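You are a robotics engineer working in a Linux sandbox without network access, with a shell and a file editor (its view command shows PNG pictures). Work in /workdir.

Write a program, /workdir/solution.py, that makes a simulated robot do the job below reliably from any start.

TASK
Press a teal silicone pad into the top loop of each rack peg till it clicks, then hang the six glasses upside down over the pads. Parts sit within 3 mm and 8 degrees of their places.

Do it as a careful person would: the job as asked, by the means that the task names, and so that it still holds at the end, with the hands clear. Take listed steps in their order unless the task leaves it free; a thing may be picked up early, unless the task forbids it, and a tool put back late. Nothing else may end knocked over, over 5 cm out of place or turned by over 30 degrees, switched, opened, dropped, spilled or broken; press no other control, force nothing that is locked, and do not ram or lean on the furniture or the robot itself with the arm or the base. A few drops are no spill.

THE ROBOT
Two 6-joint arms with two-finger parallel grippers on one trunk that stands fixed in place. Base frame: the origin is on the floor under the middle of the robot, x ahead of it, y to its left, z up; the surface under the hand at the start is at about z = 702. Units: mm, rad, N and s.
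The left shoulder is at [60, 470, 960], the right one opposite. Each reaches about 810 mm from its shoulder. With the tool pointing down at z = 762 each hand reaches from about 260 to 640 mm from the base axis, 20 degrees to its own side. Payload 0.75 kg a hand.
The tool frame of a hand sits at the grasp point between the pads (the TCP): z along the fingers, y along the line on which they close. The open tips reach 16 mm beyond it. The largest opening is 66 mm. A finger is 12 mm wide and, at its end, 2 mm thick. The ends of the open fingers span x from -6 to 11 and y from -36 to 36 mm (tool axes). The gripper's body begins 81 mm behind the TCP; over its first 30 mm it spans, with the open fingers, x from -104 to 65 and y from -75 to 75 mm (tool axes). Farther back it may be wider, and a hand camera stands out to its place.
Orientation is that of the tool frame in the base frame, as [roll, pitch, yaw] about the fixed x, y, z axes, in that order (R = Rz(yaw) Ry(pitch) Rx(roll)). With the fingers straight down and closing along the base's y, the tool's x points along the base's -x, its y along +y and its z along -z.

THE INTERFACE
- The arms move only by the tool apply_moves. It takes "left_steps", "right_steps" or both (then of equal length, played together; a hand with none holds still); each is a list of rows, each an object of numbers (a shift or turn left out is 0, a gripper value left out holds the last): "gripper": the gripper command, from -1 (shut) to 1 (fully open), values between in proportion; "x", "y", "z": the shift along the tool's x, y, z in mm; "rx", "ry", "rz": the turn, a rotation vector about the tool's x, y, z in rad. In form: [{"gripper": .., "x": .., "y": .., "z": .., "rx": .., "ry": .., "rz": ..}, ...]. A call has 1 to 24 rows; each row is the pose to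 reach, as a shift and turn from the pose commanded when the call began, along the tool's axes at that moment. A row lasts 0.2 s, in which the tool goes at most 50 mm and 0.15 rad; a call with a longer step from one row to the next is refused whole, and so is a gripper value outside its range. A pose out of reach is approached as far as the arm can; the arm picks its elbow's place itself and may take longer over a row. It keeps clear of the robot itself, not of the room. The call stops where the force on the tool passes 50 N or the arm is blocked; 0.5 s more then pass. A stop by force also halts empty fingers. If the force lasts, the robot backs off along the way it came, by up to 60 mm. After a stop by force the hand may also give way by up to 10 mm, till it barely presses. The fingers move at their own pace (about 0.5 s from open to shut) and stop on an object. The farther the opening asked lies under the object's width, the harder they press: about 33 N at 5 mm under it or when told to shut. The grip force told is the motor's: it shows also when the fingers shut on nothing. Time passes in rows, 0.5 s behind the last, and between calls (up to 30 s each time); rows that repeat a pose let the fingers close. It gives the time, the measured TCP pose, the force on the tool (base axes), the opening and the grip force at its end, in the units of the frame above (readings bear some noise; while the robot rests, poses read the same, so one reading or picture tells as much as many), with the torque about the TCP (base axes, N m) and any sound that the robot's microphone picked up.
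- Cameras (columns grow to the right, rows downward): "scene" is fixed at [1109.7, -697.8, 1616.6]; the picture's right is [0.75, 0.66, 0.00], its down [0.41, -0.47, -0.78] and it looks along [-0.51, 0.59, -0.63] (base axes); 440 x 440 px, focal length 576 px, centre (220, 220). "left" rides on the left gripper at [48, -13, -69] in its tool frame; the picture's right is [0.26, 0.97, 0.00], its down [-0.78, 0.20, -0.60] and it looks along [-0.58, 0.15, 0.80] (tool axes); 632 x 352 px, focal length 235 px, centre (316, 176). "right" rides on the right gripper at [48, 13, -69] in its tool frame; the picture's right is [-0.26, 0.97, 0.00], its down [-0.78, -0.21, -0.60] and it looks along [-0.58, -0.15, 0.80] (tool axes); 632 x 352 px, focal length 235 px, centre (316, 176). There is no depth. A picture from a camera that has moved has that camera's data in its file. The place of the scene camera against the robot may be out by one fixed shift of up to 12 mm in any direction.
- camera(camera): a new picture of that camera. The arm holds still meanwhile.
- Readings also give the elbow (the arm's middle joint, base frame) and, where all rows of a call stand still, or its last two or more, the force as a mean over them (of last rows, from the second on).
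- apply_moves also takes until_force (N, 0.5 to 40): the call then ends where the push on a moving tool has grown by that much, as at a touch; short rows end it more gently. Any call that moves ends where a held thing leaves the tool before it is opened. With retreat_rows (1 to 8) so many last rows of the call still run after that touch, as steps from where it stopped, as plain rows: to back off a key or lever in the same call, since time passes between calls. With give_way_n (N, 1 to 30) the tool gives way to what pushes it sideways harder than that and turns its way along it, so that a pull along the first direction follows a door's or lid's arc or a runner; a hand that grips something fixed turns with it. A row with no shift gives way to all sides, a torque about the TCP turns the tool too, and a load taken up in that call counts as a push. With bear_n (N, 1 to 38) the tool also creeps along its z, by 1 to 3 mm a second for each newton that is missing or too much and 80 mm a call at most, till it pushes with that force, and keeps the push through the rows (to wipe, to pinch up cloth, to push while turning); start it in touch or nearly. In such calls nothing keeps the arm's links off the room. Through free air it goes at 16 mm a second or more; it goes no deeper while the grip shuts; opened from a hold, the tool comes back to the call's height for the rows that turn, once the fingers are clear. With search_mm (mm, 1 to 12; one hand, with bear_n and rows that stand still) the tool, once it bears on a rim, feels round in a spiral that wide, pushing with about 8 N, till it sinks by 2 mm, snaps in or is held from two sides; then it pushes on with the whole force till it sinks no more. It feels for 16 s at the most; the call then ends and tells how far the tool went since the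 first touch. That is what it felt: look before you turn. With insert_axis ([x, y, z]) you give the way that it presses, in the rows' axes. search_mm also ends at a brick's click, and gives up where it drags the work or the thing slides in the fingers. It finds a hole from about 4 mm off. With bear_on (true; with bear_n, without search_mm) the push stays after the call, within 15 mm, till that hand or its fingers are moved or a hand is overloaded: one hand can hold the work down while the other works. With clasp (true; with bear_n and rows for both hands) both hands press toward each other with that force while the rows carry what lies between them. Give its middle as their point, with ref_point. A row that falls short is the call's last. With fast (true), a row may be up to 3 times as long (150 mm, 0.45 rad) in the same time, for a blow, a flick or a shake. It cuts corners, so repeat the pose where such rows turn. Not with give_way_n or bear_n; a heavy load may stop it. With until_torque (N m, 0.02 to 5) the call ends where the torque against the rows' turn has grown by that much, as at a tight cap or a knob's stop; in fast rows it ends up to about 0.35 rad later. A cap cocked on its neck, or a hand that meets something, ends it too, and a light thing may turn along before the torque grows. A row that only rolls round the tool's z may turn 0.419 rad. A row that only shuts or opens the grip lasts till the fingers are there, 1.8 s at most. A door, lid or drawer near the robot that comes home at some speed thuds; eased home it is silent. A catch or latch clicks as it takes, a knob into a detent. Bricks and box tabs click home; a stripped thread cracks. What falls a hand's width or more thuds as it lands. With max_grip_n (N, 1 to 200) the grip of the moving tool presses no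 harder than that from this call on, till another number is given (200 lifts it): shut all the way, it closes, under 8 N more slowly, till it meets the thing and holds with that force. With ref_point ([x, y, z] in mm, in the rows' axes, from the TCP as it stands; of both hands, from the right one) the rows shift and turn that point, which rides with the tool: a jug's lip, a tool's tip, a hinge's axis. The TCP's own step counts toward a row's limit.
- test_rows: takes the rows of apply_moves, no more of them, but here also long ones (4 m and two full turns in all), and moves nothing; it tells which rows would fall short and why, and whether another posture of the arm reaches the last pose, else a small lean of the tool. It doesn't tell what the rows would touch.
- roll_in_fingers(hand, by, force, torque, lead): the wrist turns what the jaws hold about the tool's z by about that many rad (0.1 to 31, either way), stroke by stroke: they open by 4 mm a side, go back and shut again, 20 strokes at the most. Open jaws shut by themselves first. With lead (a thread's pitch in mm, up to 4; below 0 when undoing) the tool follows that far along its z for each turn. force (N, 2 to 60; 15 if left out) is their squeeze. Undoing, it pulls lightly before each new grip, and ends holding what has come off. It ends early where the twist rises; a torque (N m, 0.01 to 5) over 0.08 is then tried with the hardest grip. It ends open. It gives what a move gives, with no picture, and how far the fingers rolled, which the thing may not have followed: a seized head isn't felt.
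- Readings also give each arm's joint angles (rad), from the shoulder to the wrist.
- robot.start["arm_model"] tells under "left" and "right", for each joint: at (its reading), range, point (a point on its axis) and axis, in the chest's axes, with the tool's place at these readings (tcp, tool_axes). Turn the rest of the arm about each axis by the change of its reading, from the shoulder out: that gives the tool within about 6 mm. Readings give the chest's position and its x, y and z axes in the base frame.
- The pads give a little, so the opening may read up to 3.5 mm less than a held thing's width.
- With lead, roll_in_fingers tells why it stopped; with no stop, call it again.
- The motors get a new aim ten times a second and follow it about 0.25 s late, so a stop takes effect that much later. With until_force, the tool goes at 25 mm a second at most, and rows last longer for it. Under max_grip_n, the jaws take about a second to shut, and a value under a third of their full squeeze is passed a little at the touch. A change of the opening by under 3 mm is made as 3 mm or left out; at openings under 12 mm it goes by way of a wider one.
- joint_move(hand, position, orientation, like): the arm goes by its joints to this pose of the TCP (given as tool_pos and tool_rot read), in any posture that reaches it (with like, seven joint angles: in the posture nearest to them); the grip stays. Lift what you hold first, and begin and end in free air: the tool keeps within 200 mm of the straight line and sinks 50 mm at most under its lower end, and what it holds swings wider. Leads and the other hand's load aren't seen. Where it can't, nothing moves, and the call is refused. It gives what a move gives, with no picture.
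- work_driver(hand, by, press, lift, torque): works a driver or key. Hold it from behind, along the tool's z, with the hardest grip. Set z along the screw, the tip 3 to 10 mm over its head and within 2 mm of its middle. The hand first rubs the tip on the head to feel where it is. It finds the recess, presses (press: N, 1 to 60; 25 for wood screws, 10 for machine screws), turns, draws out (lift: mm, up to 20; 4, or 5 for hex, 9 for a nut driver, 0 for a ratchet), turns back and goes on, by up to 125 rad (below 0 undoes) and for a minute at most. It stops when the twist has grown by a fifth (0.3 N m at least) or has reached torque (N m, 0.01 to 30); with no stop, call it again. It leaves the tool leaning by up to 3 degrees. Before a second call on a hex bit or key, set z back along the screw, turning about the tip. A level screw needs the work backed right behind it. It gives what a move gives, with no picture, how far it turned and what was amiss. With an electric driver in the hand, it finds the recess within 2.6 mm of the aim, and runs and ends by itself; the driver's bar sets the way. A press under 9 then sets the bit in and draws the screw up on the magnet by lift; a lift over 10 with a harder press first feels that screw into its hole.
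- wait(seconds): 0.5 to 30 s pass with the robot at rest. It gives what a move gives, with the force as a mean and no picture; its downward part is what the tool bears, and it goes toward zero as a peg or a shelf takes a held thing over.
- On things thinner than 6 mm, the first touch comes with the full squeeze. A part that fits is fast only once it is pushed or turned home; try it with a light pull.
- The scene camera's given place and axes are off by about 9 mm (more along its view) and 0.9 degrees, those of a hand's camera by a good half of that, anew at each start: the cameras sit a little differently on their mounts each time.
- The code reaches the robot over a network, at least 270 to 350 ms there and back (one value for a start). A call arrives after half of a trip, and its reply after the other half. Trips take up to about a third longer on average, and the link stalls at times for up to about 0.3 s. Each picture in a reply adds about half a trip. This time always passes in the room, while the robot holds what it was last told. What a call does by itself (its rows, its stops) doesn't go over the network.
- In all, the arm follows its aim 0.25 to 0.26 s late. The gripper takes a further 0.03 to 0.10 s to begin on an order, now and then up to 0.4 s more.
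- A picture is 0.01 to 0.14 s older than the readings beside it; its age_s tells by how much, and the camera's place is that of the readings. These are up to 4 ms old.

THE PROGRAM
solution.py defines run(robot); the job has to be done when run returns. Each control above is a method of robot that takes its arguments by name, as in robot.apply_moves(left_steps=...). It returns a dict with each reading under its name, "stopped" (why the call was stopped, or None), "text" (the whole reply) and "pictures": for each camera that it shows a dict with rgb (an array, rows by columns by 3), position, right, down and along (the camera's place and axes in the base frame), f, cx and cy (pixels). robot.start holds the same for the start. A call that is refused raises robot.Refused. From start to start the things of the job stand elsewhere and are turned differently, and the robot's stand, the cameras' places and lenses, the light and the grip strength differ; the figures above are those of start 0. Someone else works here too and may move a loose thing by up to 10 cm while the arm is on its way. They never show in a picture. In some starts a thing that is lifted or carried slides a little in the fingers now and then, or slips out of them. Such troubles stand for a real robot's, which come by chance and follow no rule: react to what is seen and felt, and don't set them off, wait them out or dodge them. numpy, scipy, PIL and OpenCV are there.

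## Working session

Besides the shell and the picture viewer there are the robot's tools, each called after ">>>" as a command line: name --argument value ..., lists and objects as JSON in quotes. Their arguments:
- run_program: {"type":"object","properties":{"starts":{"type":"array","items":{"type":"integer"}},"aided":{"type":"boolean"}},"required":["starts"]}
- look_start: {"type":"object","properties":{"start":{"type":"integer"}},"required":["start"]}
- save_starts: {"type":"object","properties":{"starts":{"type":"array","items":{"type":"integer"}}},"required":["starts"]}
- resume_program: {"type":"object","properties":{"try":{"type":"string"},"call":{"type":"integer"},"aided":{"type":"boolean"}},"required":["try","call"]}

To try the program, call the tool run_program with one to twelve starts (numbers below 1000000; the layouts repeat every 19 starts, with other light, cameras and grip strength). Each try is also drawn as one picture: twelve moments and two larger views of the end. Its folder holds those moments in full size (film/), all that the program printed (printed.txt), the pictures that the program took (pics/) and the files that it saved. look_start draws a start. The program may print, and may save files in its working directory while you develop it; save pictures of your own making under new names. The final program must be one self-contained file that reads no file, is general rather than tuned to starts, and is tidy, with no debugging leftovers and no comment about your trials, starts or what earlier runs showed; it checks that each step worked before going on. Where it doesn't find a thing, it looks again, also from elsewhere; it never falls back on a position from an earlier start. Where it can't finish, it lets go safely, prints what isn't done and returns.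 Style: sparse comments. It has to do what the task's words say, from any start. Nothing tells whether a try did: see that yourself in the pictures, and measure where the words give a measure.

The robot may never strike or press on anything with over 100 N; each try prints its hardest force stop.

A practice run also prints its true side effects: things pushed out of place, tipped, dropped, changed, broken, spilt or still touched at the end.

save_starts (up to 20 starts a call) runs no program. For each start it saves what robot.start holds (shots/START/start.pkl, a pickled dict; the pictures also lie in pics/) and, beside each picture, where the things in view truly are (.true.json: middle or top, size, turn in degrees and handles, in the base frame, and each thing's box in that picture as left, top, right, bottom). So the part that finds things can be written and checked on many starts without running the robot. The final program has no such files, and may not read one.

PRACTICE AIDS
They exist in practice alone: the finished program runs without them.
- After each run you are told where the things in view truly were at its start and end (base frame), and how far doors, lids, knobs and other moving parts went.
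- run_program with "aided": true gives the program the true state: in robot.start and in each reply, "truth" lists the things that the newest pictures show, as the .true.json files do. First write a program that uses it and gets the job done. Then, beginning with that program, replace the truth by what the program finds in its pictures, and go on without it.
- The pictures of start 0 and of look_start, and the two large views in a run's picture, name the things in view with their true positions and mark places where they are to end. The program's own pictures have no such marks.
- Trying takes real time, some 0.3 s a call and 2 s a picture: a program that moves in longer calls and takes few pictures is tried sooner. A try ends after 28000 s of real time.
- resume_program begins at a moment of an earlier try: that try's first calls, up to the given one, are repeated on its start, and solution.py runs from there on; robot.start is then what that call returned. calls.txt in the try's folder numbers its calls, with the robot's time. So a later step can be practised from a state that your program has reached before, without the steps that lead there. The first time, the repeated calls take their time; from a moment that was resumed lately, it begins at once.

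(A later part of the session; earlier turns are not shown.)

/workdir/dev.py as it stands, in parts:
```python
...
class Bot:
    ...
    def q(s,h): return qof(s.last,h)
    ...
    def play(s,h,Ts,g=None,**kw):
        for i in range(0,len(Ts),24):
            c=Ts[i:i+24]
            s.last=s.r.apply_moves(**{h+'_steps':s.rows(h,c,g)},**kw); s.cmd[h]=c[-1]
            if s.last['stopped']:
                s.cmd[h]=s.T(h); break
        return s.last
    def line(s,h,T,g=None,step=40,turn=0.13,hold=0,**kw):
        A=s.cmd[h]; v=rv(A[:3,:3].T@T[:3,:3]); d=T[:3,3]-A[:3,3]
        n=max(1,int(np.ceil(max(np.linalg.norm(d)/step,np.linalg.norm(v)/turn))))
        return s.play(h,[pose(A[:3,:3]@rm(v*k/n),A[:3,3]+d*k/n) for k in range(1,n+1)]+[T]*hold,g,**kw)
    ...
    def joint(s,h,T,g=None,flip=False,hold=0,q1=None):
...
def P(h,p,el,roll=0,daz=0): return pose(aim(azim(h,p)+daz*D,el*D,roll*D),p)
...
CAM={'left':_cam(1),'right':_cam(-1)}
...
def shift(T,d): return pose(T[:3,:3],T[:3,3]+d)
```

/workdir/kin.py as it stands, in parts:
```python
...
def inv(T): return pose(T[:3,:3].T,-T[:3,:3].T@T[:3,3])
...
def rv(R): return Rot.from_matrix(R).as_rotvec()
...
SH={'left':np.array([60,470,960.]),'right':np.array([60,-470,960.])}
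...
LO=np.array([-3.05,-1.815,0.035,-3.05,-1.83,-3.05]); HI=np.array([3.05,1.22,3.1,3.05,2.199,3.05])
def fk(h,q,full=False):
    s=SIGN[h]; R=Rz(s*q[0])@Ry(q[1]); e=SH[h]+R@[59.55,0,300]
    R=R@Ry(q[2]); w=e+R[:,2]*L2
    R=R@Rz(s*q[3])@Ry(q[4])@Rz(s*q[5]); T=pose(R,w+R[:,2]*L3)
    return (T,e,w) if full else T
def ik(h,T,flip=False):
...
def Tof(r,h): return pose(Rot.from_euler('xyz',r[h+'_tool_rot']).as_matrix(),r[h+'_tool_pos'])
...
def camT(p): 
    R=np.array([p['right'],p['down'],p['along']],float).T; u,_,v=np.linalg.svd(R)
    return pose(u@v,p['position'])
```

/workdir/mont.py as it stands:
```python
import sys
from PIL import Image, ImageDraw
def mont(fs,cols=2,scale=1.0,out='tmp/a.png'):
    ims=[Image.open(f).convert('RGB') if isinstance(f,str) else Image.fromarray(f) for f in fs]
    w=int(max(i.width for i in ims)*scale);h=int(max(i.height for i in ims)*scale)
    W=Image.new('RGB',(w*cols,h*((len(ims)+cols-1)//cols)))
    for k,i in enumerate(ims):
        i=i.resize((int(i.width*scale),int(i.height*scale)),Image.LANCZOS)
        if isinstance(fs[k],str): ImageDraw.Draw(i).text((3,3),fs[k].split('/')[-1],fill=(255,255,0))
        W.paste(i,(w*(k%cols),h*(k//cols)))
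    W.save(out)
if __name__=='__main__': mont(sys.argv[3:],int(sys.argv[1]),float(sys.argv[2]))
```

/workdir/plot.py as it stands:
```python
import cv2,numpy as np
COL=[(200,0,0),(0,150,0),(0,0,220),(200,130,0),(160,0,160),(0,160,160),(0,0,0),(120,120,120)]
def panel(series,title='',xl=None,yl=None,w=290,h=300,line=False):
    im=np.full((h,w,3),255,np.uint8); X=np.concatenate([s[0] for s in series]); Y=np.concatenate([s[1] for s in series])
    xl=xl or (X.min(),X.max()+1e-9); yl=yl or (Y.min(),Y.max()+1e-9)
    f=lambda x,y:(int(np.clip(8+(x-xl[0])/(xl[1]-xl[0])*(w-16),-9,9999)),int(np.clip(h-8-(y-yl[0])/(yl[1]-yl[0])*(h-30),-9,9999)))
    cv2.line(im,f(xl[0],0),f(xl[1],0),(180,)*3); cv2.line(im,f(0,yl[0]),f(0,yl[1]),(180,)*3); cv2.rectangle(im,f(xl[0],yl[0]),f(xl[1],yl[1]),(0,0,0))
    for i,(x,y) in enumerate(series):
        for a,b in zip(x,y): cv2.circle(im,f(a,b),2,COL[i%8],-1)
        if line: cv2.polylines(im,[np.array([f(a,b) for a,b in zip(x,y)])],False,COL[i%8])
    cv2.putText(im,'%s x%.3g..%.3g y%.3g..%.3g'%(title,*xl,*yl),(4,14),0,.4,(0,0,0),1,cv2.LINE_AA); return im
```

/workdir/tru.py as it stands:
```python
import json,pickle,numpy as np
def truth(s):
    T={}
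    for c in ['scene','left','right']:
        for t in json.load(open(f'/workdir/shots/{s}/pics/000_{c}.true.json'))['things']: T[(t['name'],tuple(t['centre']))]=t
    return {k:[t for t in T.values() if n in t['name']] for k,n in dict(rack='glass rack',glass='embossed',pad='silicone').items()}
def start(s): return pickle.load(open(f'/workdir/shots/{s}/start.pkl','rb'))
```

View /workdir/tmp/a.png

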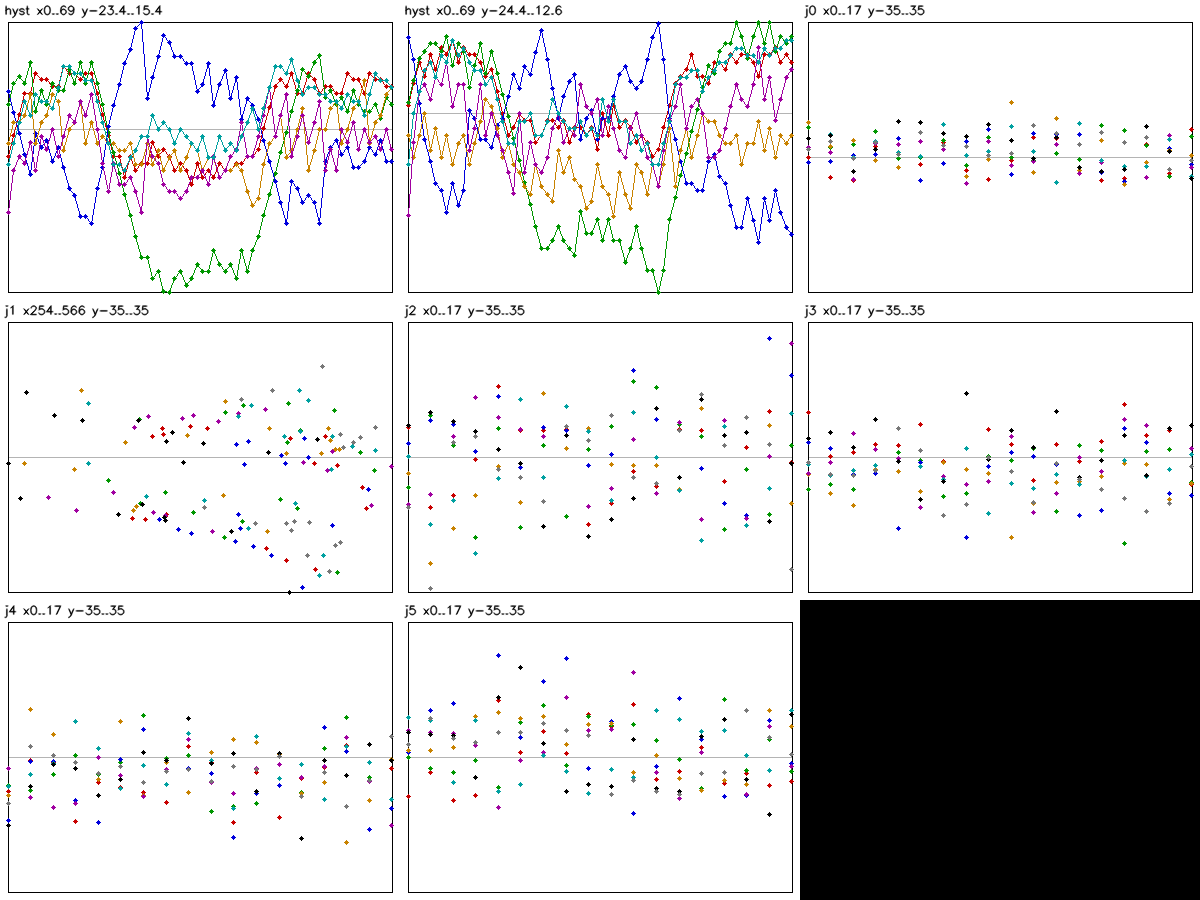

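```bash
cd /workdir && cat > solution.py <<'E'
import sys,os; sys.path.insert(0,'/workdir')
from dev import *
def run(robot):
    b=Bot(robot); h='right'; f=open('d.txt','w')
    b.joint('left',P('left',(380,560,1100),80))
    b.joint(h,P(h,(420,-100,1010),80)); T0=b.cmd[h]; q0=ik(h,T0)
    def sh(tag):
        T=b.T(h); print(tag,b.last['time'],(T[:3,3]-T0[:3,3]).round(1),(1000*rv(T[:3,:3]@T0[:3,:3].T)).round(0),((b.q(h)-q0)*1000).round(0),b.last['right_force'],b.last['right_width'],file=f,flush=True)
    sh('move')
    for i in range(4): b.last=robot.wait(seconds=.5); sh('wait')
    for i in range(6): b.play(h,[T0]); sh('row1')
    for i in range(4): b.play(h,[T0]*4); sh('row4')
    for i in range(2): b.last=robot.wait(seconds=.5); sh('wait')
    r=robot.camera(camera='right'); print({k:v for k,v in r.items() if k not in('text','truth','pictures')},file=f)
    for d in ((30,0,0),(0,0,30),(0,100,100)):
        for T in (shift(T0,d),T0):
            b.last=robot.joint_move(hand=h,position=T[:3,3].tolist(),orientation=Rot.from_matrix(T[:3,:3]).as_euler('xyz').tolist()); sh('jm')
        b.last=robot.wait(seconds=.5); sh('wait')
    for i in range(1,25):
        b.play(h,[shift(T0,(0,0,-i*.5))]); sh('dn')
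        if i%4==0: b.last=robot.wait(seconds=.5); sh('wait')
E
python - <<'E'
from dev import *
from tru import *
for h in SH:
    o=[]
    for s in range(39):
        r=start(s); A=inv(Tof(r,h))@camT(r['pictures'][h]); o.append(np.r_[A[:3,3],1000*rv(A[:3,:3]@CAM[h][:3,:3].T)])
    print(np.mean(o,0),np.std(o,0))
E
```

```text
[ 47.918 -13.169 -70.535   0.323   0.116  -0.36 ] [0.154 0.137 0.154 1.091 1.071 0.819]
[ 47.851  13.16  -68.904   0.094  -0.002  -0.156] [0.181 0.141 0.146 1.062 1.184 1.001]
```

>>> run_program --starts '[1]' --aided true

```text
start 1: the program crashed; ended at 33 s after 26 calls; force stops 0; side effects: none; picture: runs/021_start1/film.png
truly, at the start (base frame, mm): embossed glass middle [371.0, 392.0, 764.0], turned 136.0 degrees; embossed glass middle [561.0, 312.0, 764.0], turned 93.0 degrees; embossed glass middle [418.0, 177.0, 764.0], turned 144.0 degrees; embossed glass middle [552.0, 142.0, 764.0], turned 24.0 degrees; embossed glass middle [695.0, 306.0, 764.0], turned 107.0 degrees; embossed glass middle [699.0, 152.0, 764.0], turned 84.0 degrees; silicone pad middle [366.0, -76.0, 720.0], turned -110.0 degrees; silicone pad middle [368.0, -395.0, 720.0], turned 88.0 degrees; silicone pad middle [212.0, -242.0, 720.0], turned -22.0 degrees; silicone pad middle [454.0, -246.0, 720.0], turned 103.0 degrees; silicone pad middle [386.0, -332.0, 720.0], turned -69.0 degrees; silicone pad middle [396.0, -205.0, 720.0], turned -6.0 degrees; glass rack middle [546.0, -65.0, 826.0], turned -91.0 degrees; drip tray middle [546.0, -65.0, 720.0], turned -91.0 degrees; folded paper middle [516.0, -364.0, 717.0], its own corners [[521.0, -301.0, 725.0], [505.0, -426.0, 712.0], [512.0, -427.0, 712.0], [526.0, -301.0, 725.0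]], 100% lying open; folded paper middle [618.0, -305.0, 719.0], its own corners [[554.0, -357.0, 720.0], [652.0, -313.0, 712.0], [620.0, -271.0, 712.0], [551.0, -353.0, 720.0]], 100% lying open
truly, at the end (base frame, mm): embossed glass middle [371.0, 392.0, 764.0], turned 136.0 degrees; embossed glass middle [561.0, 312.0, 764.0], turned 93.0 degrees; embossed glass middle [418.0, 177.0, 764.0], turned 144.0 degrees; embossed glass middle [552.0, 142.0, 764.0], turned 24.0 degrees; embossed glass middle [695.0, 306.0, 764.0], turned 107.0 degrees; embossed glass middle [699.0, 152.0, 764.0], turned 84.0 degrees; silicone pad middle [366.0, -76.0, 720.0], turned -110.0 degrees; silicone pad middle [368.0, -395.0, 720.0], turned 88.0 degrees; silicone pad middle [212.0, -242.0, 720.0], turned -22.0 degrees; silicone pad middle [454.0, -246.0, 720.0], turned 103.0 degrees; silicone pad middle [386.0, -332.0, 720.0], turned -69.0 degrees; silicone pad middle [396.0, -205.0, 720.0], turned -6.0 degrees; glass rack middle [546.0, -65.0, 826.0], turned -91.0 degrees; drip tray middle [546.0, -65.0, 720.0], turned -91.0 degrees; folded paper middle [516.0, -364.0, 717.0], its own corners [[521.0, -301.0, 725.0], [505.0, -426.0, 712.0], [512.0, -427.0, 712.0], [526.0, -301.0, 725.0]], 100% lying open; folded paper middle [618.0, -305.0, 719.0], its own corners [[554.0, -357.0, 720.0], [652.0, -313.0, 712.0], [620.0, -271.0, 712.0], [551.0, -353.0, 720.0]], 100% lying open
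Traceback (most recent call last):
  File "solution.py", line 17, in run
    b.last=robot.joint_move(hand=h,position=T[:3,3].tolist(),orientation=Rot.from_matrix(T[:3,:3]).as_euler('xyz').tolist()); sh('jm')
           ~~~~~~~~~~~~~~~~^^^^^^^^^^^^^^^^^^^^^^^^^^^^^^^^^^^^^^^^^^^^^^^^^^^^^^^^^^^^^^^^^^^^^^^^^^^^^^^^^^^^^^^^^^^^^^^^^
Refused: it found no way there; nothing moved
```

```bash
cd /workdir && cat $(ls -d runs/* | tail -1)/d.txt
```

```text
move 4.7 [-3.2 -0.   1.8] [-1.  6. -5.] [ 4. -5. -0.  2. 10.  7.] [-7.8, -8.1, -3.2] 66.0
wait 6.1 [-2.6  0.7  2.5] [-0.  5. -3.] [ 4. -4. -5.  2. 12.  5.] [-8.6, -7.6, -3.5] 66.0
wait 7.4 [-2.6  0.7  2.5] [-0.  5. -3.] [ 4. -4. -5.  2. 12.  5.] [-6.9, -7.2, -3.8] 66.0
wait 8.7 [-2.6  0.7  2.5] [-0.  5. -3.] [ 4. -4. -5.  2. 12.  5.] [-9.0, -6.6, -3.6] 66.0
wait 10.1 [-2.6  0.7  2.5] [-0.  5. -3.] [ 4. -4. -5.  2. 12.  5.] [-8.2, -7.1, -2.7] 66.0
row1 11.1 [-2.6  0.7  2.5] [-0.  5. -3.] [ 4. -4. -5.  2. 12.  5.] [-7.6, -8.5, -3.9] 66.0
row1 12.1 [-2.6  0.7  2.5] [-0.  5. -3.] [ 4. -4. -5.  2. 12.  5.] [-8.8, -7.6, -3.0] 66.0
row1 13.1 [-2.6  0.7  2.5] [-0.  5. -3.] [ 4. -4. -5.  2. 12.  5.] [-8.1, -8.2, -3.2] 66.0
row1 14.2 [-2.6  0.7  2.5] [-0.  5. -3.] [ 4. -4. -5.  2. 12.  5.] [-8.3, -7.7, -3.9] 66.0
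row1 15.2 [-2.6  0.7  2.5] [-0.  5. -3.] [ 4. -4. -5.  2. 12.  5.] [-7.2, -7.5, -3.3] 66.0
row1 16.2 [-2.6  0.7  2.5] [-0.  5. -3.] [ 4. -4. -5.  2. 12.  5.] [-7.6, -7.6, -3.0] 66.0
row4 17.8 [-2.6  0.7  2.5] [-0.  5. -3.] [ 4. -4. -5.  2. 12.  5.] [-8.3, -7.6, -3.2] 66.0
row4 19.4 [-2.6  0.7  2.5] [-0.  5. -3.] [ 4. -4. -5.  2. 12.  5.] [-8.1, -7.2, -3.4] 66.0
row4 21.0 [-2.6  0.8  2.5] [-0.  5. -3.] [ 4. -4. -5.  2. 12.  5.] [-6.8, -7.8, -3.5] 66.0
row4 22.7 [-2.6  0.8  2.5] [-0.  5. -3.] [ 4. -4. -5.  2. 12.  5.] [-8.4, -8.0, -3.0] 66.0
wait 24.0 [-2.6  0.8  2.5] [-0.  5. -3.] [ 4. -4. -5.  2. 12.  5.] [-8.0, -7.1, -4.5] 66.0
wait 25.3 [-2.6  0.8  2.5] [-0.  5. -3.] [ 4. -4. -5.  2. 12.  5.] [-7.4, -7.6, -3.5] 66.0
{'stopped': None, 'taken': ''}
jm 26.9 [ 26.9  -1.1 -11.2] [-19.  18.  -6.] [ -40.  101. -131.    5.   58.  -35.] [-9.4, -7.0, -3.4] 66.0
jm 28.1 [  1.4  -0.4 -18.2] [-28.  28.   1.] [-3. 36. -2.  2.  7. -3.] [10.2, 9.3, 1.5] 66.0
wait 29.4 [  1.2  -0.7 -18.6] [-30.  29.   0.] [-3. 35. -0.  0.  7. -3.] [9.8, 8.5, 0.8] 66.0
jm 30.6 [-0.2 -2.   9.6] [-33.  31.   0.] [ -3.  33. -91.   0. 105.  -3.] [-0.4, -2.5, -4.5] 66.0
jm 31.7 [  1.3  -0.4 -16.7] [-28.  27.  -2.] [-3. 35. -5.  0. 10. -3.] [9.2, 7.8, 1.9] 66.0
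wait 33.0 [  1.3  -0.3 -17.6] [-28.  27.  -2.] [-3. 35. -2.  0.  7. -3.] [8.2, 8.0, 2.1] 66.0
```

```bash
cd /workdir && cat > solution.py <<'E'
import sys,os; sys.path.insert(0,'/workdir')
from dev import *
def run(robot):
    b=Bot(robot); h='right'; f=open('d.txt','w')
    b.joint('left',P('left',(380,560,1100),80))
    b.joint(h,P(h,(420,-100,1010),80)); T0=T=b.cmd[h]; q0=ik(h,T0)
    b.last=robot.joint_move(hand=h,position=T[:3,3].tolist(),orientation=Rot.from_matrix(T[:3,:3]).as_euler('xyz').tolist())
    def sh(tag):
        T=b.T(h); T0=b.cmd[h]; print(tag,(T[:3,3]-T0[:3,3]).round(1),((b.q(h)-ik(h,T0))*1000).round(0),file=f,flush=True,end=' ')
    def w(): b.last=robot.wait(seconds=.5); sh('| wait'); print(file=f)
    for i in range(1,21):
        b.play(h,[shift(T0,(0,0,-i*1.5))]); sh('dn'); w()
    rng=np.random.default_rng(0)
    for k in (0,1,2,3,4,0,1,2,3,4):
        b.line(h,shift(T0,rng.normal(0,15,3)),hold=k,step=10); sh('hold%d'%k); w()
    out=[]
    for k in range(60):
        while 1:
            T=P(h,rng.uniform((200,-550,1000),(480,-50,1120)),rng.uniform(50,100),rng.uniform(-60,60),rng.uniform(-30,30)); q=ik(h,T)
            if q is not None and q[4]>.4 and (q>LO+.1).all() and (q<HI-.1).all() and q[2]>.45: break
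        qa=ik(h,b.cmd[h]); b.joint(h,fk(h,q-np.clip(q-qa,-.06,.06))); b.line(h,T,step=8,turn=.03,hold=3); out.append((qa,q,b.q(h)))
    pickle.dump(out,open('o.pkl','wb'))
E
```

```text
(no output)
```

>>> run_program --starts '[1]' --aided true

```text
start 1: the program ran to its end; ended at 375 s after 183 calls; force stops 0; side effects: none; picture: runs/022_start1/film.png
truly, at the start (base frame, mm): embossed glass middle [371.0, 392.0, 764.0], turned 136.0 degrees; embossed glass middle [561.0, 312.0, 764.0], turned 93.0 degrees; embossed glass middle [418.0, 177.0, 764.0], turned 144.0 degrees; embossed glass middle [552.0, 142.0, 764.0], turned 24.0 degrees; embossed glass middle [695.0, 306.0, 764.0], turned 107.0 degrees; embossed glass middle [699.0, 152.0, 764.0], turned 84.0 degrees; silicone pad middle [366.0, -76.0, 720.0], turned -110.0 degrees; silicone pad middle [368.0, -395.0, 720.0], turned 88.0 degrees; silicone pad middle [212.0, -242.0, 720.0], turned -22.0 degrees; silicone pad middle [454.0, -246.0, 720.0], turned 103.0 degrees; silicone pad middle [386.0, -332.0, 720.0], turned -69.0 degrees; silicone pad middle [396.0, -205.0, 720.0], turned -6.0 degrees; glass rack middle [546.0, -65.0, 826.0], turned -91.0 degrees; drip tray middle [546.0, -65.0, 720.0], turned -91.0 degrees; folded paper middle [516.0, -364.0, 717.0], its own corners [[521.0, -301.0, 725.0], [505.0, -426.0, 712.0], [512.0, -427.0, 712.0], [526.0, -301.0, 725.0]], 100% lying open; folded paper middle [618.0, -305.0, 719.0], its own corners [[554.0, -357.0, 720.0], [652.0, -313.0, 712.0], [620.0, -271.0, 712.0], [551.0, -353.0, 720.0]], 100% lying open
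truly, at the end (base frame, mm): embossed glass middle [371.0, 392.0, 764.0], turned 136.0 degrees; embossed glass middle [561.0, 312.0, 764.0], turned 93.0 degrees; embossed glass middle [418.0, 177.0, 764.0], turned 144.0 degrees; embossed glass middle [552.0, 142.0, 764.0], turned 24.0 degrees; embossed glass middle [695.0, 306.0, 764.0], turned 107.0 degrees; embossed glass middle [699.0, 152.0, 764.0], turned 84.0 degrees; silicone pad middle [366.0, -76.0, 720.0], turned -110.0 degrees; silicone pad middle [368.0, -395.0, 720.0], turned 88.0 degrees; silicone pad middle [212.0, -242.0, 720.0], turned -22.0 degrees; silicone pad middle [454.0, -246.0, 720.0], turned 103.0 degrees; silicone pad middle [386.0, -332.0, 720.0], turned -69.0 degrees; silicone pad middle [396.0, -205.0, 720.0], turned -6.0 degrees; crisp box middle [425.0, -600.0, 736.0], turned -112.0 degrees; tea box flap middle [743.0, -377.0, 1001.0], turned to 127.9 degrees (shut 0.0, open 160.0); folded paper middle [571.0, -453.0, 723.0], its own corners [[506.0, -454.0, 723.0], [636.0, -459.0, 725.0], [636.0, -452.0, 724.0], [506.0, -448.0, 723.0]], 100% lying open; folded paper middle [578.0, -500.0, 720.0], its own corners [[522.0, -504.0, 719.0], [602.0, -511.0, 712.0], [601.0, -485.0, 721.0], [522.0, -499.0, 721.0]], 100% lying open
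truly, parts that move: tea box flap turns from 0 (shut) to 160 (open) degrees: 127.9 at the start, 127.9 to 127.9 on the way, 127.9 at the end
```

```bash
cd /workdir && cat $(ls -d runs/* | tail -1)/d.txt; python - <<'E'
from dev import *
from plot import panel
from mont import mont
import glob
O=np.array(pickle.load(open(sorted(glob.glob('runs/*/o.pkl'))[-1],'rb')));h='right'
ims=[]
for j in range(6):
    T=[fk(h,q,True) for q in O[:,2]]; e=(O[:,1,j]-O[:,2,j])*1000; d=O[:,1,j]-O[:,0,j]
    x=np.array([np.hypot(*(t[2]-SH[h])[:2]) for t in T]) if j<2 else O[:,2,1]+O[:,2,2] if j==2 else O[:,2,1]+O[:,2,2]+O[:,2,4] if j==4 else O[:,2,j]
    ims.append(panel([(x[m],e[m]) for m in (d>.05,d<-.05)],'j%d'%j,w=400,h=250))
mont(ims,3)
E
```

```text
dn [-2.2  1.1 -5.7] [4. 9. 4. 2. 2. 5.] | wait [-2.2  1.1 -5.8] [4. 9. 6. 2. 2. 5.] 
dn [-2.3  1.2 -6. ] [4. 9. 6. 2. 1. 5.] | wait [-2.3  1.2 -6.1] [ 4.  9.  6.  2. -0.  5.] 
dn [-2.3  1.3 -5.7] [4. 9. 4. 2. 3. 5.] | wait [-2.3  1.3 -5.7] [4. 9. 4. 2. 3. 5.] 
dn [-2.5  0.9 -6.2] [4. 9. 5. 2. 3. 5.] | wait [-2.6  0.9 -6.6] [4. 9. 6. 2. 1. 5.] 
dn [-2.6  1.  -5.8] [4. 9. 3. 2. 4. 5.] | wait [-2.6  1.  -5.8] [4. 9. 3. 2. 4. 5.] 
dn [-2.6  0.9 -6.9] [ 4.  9.  7.  2. -0.  5.] | wait [-2.6  0.9 -6.9] [ 4.  9.  7.  2. -0.  5.] 
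dn [-2.5  0.9 -5.6] [4. 9. 3. 2. 5. 5.] | wait [-2.5  0.9 -5.6] [4. 9. 3. 2. 5. 5.] 
dn [-2.3  1.3 -5.7] [ 4. 10.  3.  2.  2.  5.] | wait [-2.3  1.4 -6.2] [ 4. 10.  5.  2.  1.  5.] 
dn [-2.4  1.1 -5.6] [4. 9. 3. 2. 2. 5.] | wait [-2.4  1.1 -5.7] [4. 9. 3. 2. 2. 5.] 
dn [-2.5  0.8 -7. ] [4. 9. 8. 2. 0. 5.] | wait [-2.5  0.8 -7. ] [4. 9. 8. 2. 0. 5.] 
dn [-2.2  1.1 -6. ] [4. 9. 5. 2. 2. 5.] | wait [-2.2  1.1 -6. ] [4. 9. 5. 2. 2. 5.] 
dn [-2.7  0.6 -7. ] [ 4.  8.  8.  2. -0.  5.] | wait [-2.7  0.6 -7.1] [ 4.  8. 10.  2. -0.  5.] 
dn [-2.3  1.  -5.8] [4. 8. 5. 2. 1. 5.] | wait [-2.3  1.  -5.8] [4. 8. 5. 2. 1. 5.] 
dn [-2.9  0.7 -7.7] [ 4.  8. 11.  2. -5.  5.] | wait [-2.9  0.6 -7.8] [ 4.  8. 13.  2. -5.  5.] 
dn [-2.9  0.6 -6.4] [4. 7. 8. 2. 0. 5.] | wait [-2.9  0.6 -6.4] [4. 7. 8. 2. 0. 5.] 
dn [-3.2  0.4 -7.1] [ 4.  7.  9.  2. -1.  5.] | wait [-3.   0.5 -7. ] [ 4.  7. 11.  2. -2.  5.] 
dn [-3.4  0.2 -7.8] [ 4.  6. 12.  2. -3.  5.] | wait [-3.4  0.2 -7.9] [ 4.  6. 14.  2. -3.  5.] 
dn [-3.2  0.5 -6.5] [ 4.  6. 10.  2.  0.  5.] | wait [-3.2  0.5 -6.6] [ 4.  6. 10.  2.  0.  5.] 
dn [-2.9  0.6 -5. ] [4. 5. 5. 2. 1. 5.] | wait [-2.9  0.3 -6.5] [ 4.  5. 10.  2.  0.  5.] 
dn [-2.9  0.7 -5.6] [4. 5. 8. 2. 1. 5.] | wait [-2.9  0.3 -6.5] [ 4.  5.  9.  2. -1.  5.] 
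hold0 [ -4.6  -0.5 -15.7] [  6.   9.  34.   1. -13.   6.] | wait [ -4.6  -0.5 -15.4] [  6.   9.  32.   1. -11.   6.] 
hold1 [ -2.3   1.6 -18.4] [ 6. 29. 13. -0. -4.  5.] | wait [ -2.3   1.6 -18.5] [ 6. 29. 13. -0. -4.  5.] 
hold2 [ -2.4  -2.8 -11.5] [ 0.  5. 27.  1. -6. -1.] | wait [ -2.4  -2.8 -11.5] [ 0.  5. 27.  1. -6. -1.] 
hold3 [  2.1  -2.4 -18.8] [-6. 31. 13.  3. -5. -6.] | wait [  2.1  -2.3 -18.8] [-6. 31. 13.  3. -5. -6.] 
hold4 [  1.6  -2.3 -17.8] [-8. 30.  8.  4. -3. -7.] | wait [  1.6  -2.3 -17.8] [-8. 30.  8.  4. -3. -7.] 
hold0 [ -4.6  -1.8 -11. ] [ 4.  4. 28. -1. -5.  5.] | wait [ -4.6  -1.7 -10.9] [ 4.  4. 28. -1. -5.  5.] 
hold1 [ -0.8  -3.7 -10.8] [-4.  6. 22.  0. -4. -3.] | wait [ -0.7  -3.7 -10.8] [-4.  6. 22.  0. -4. -3.] 
hold2 [ -1.3   1.5 -21.2] [ 4. 32. 13. -1. -5.  7.] | wait [ -1.3   1.5 -21.2] [ 4. 32. 13. -1. -5.  7.] 
hold3 [  0.8  -2.5 -15.8] [-6. 21. 12.  2. -4. -5.] | wait [  0.8  -2.5 -15.8] [-6. 21. 12.  2. -4. -5.] 
hold4 [  2.   -1.5 -17.9] [-5. 32.  5.  4. -1. -4.] | wait [  2.   -1.5 -17.9] [-5. 32.  5.  4. -1. -4.] 
```

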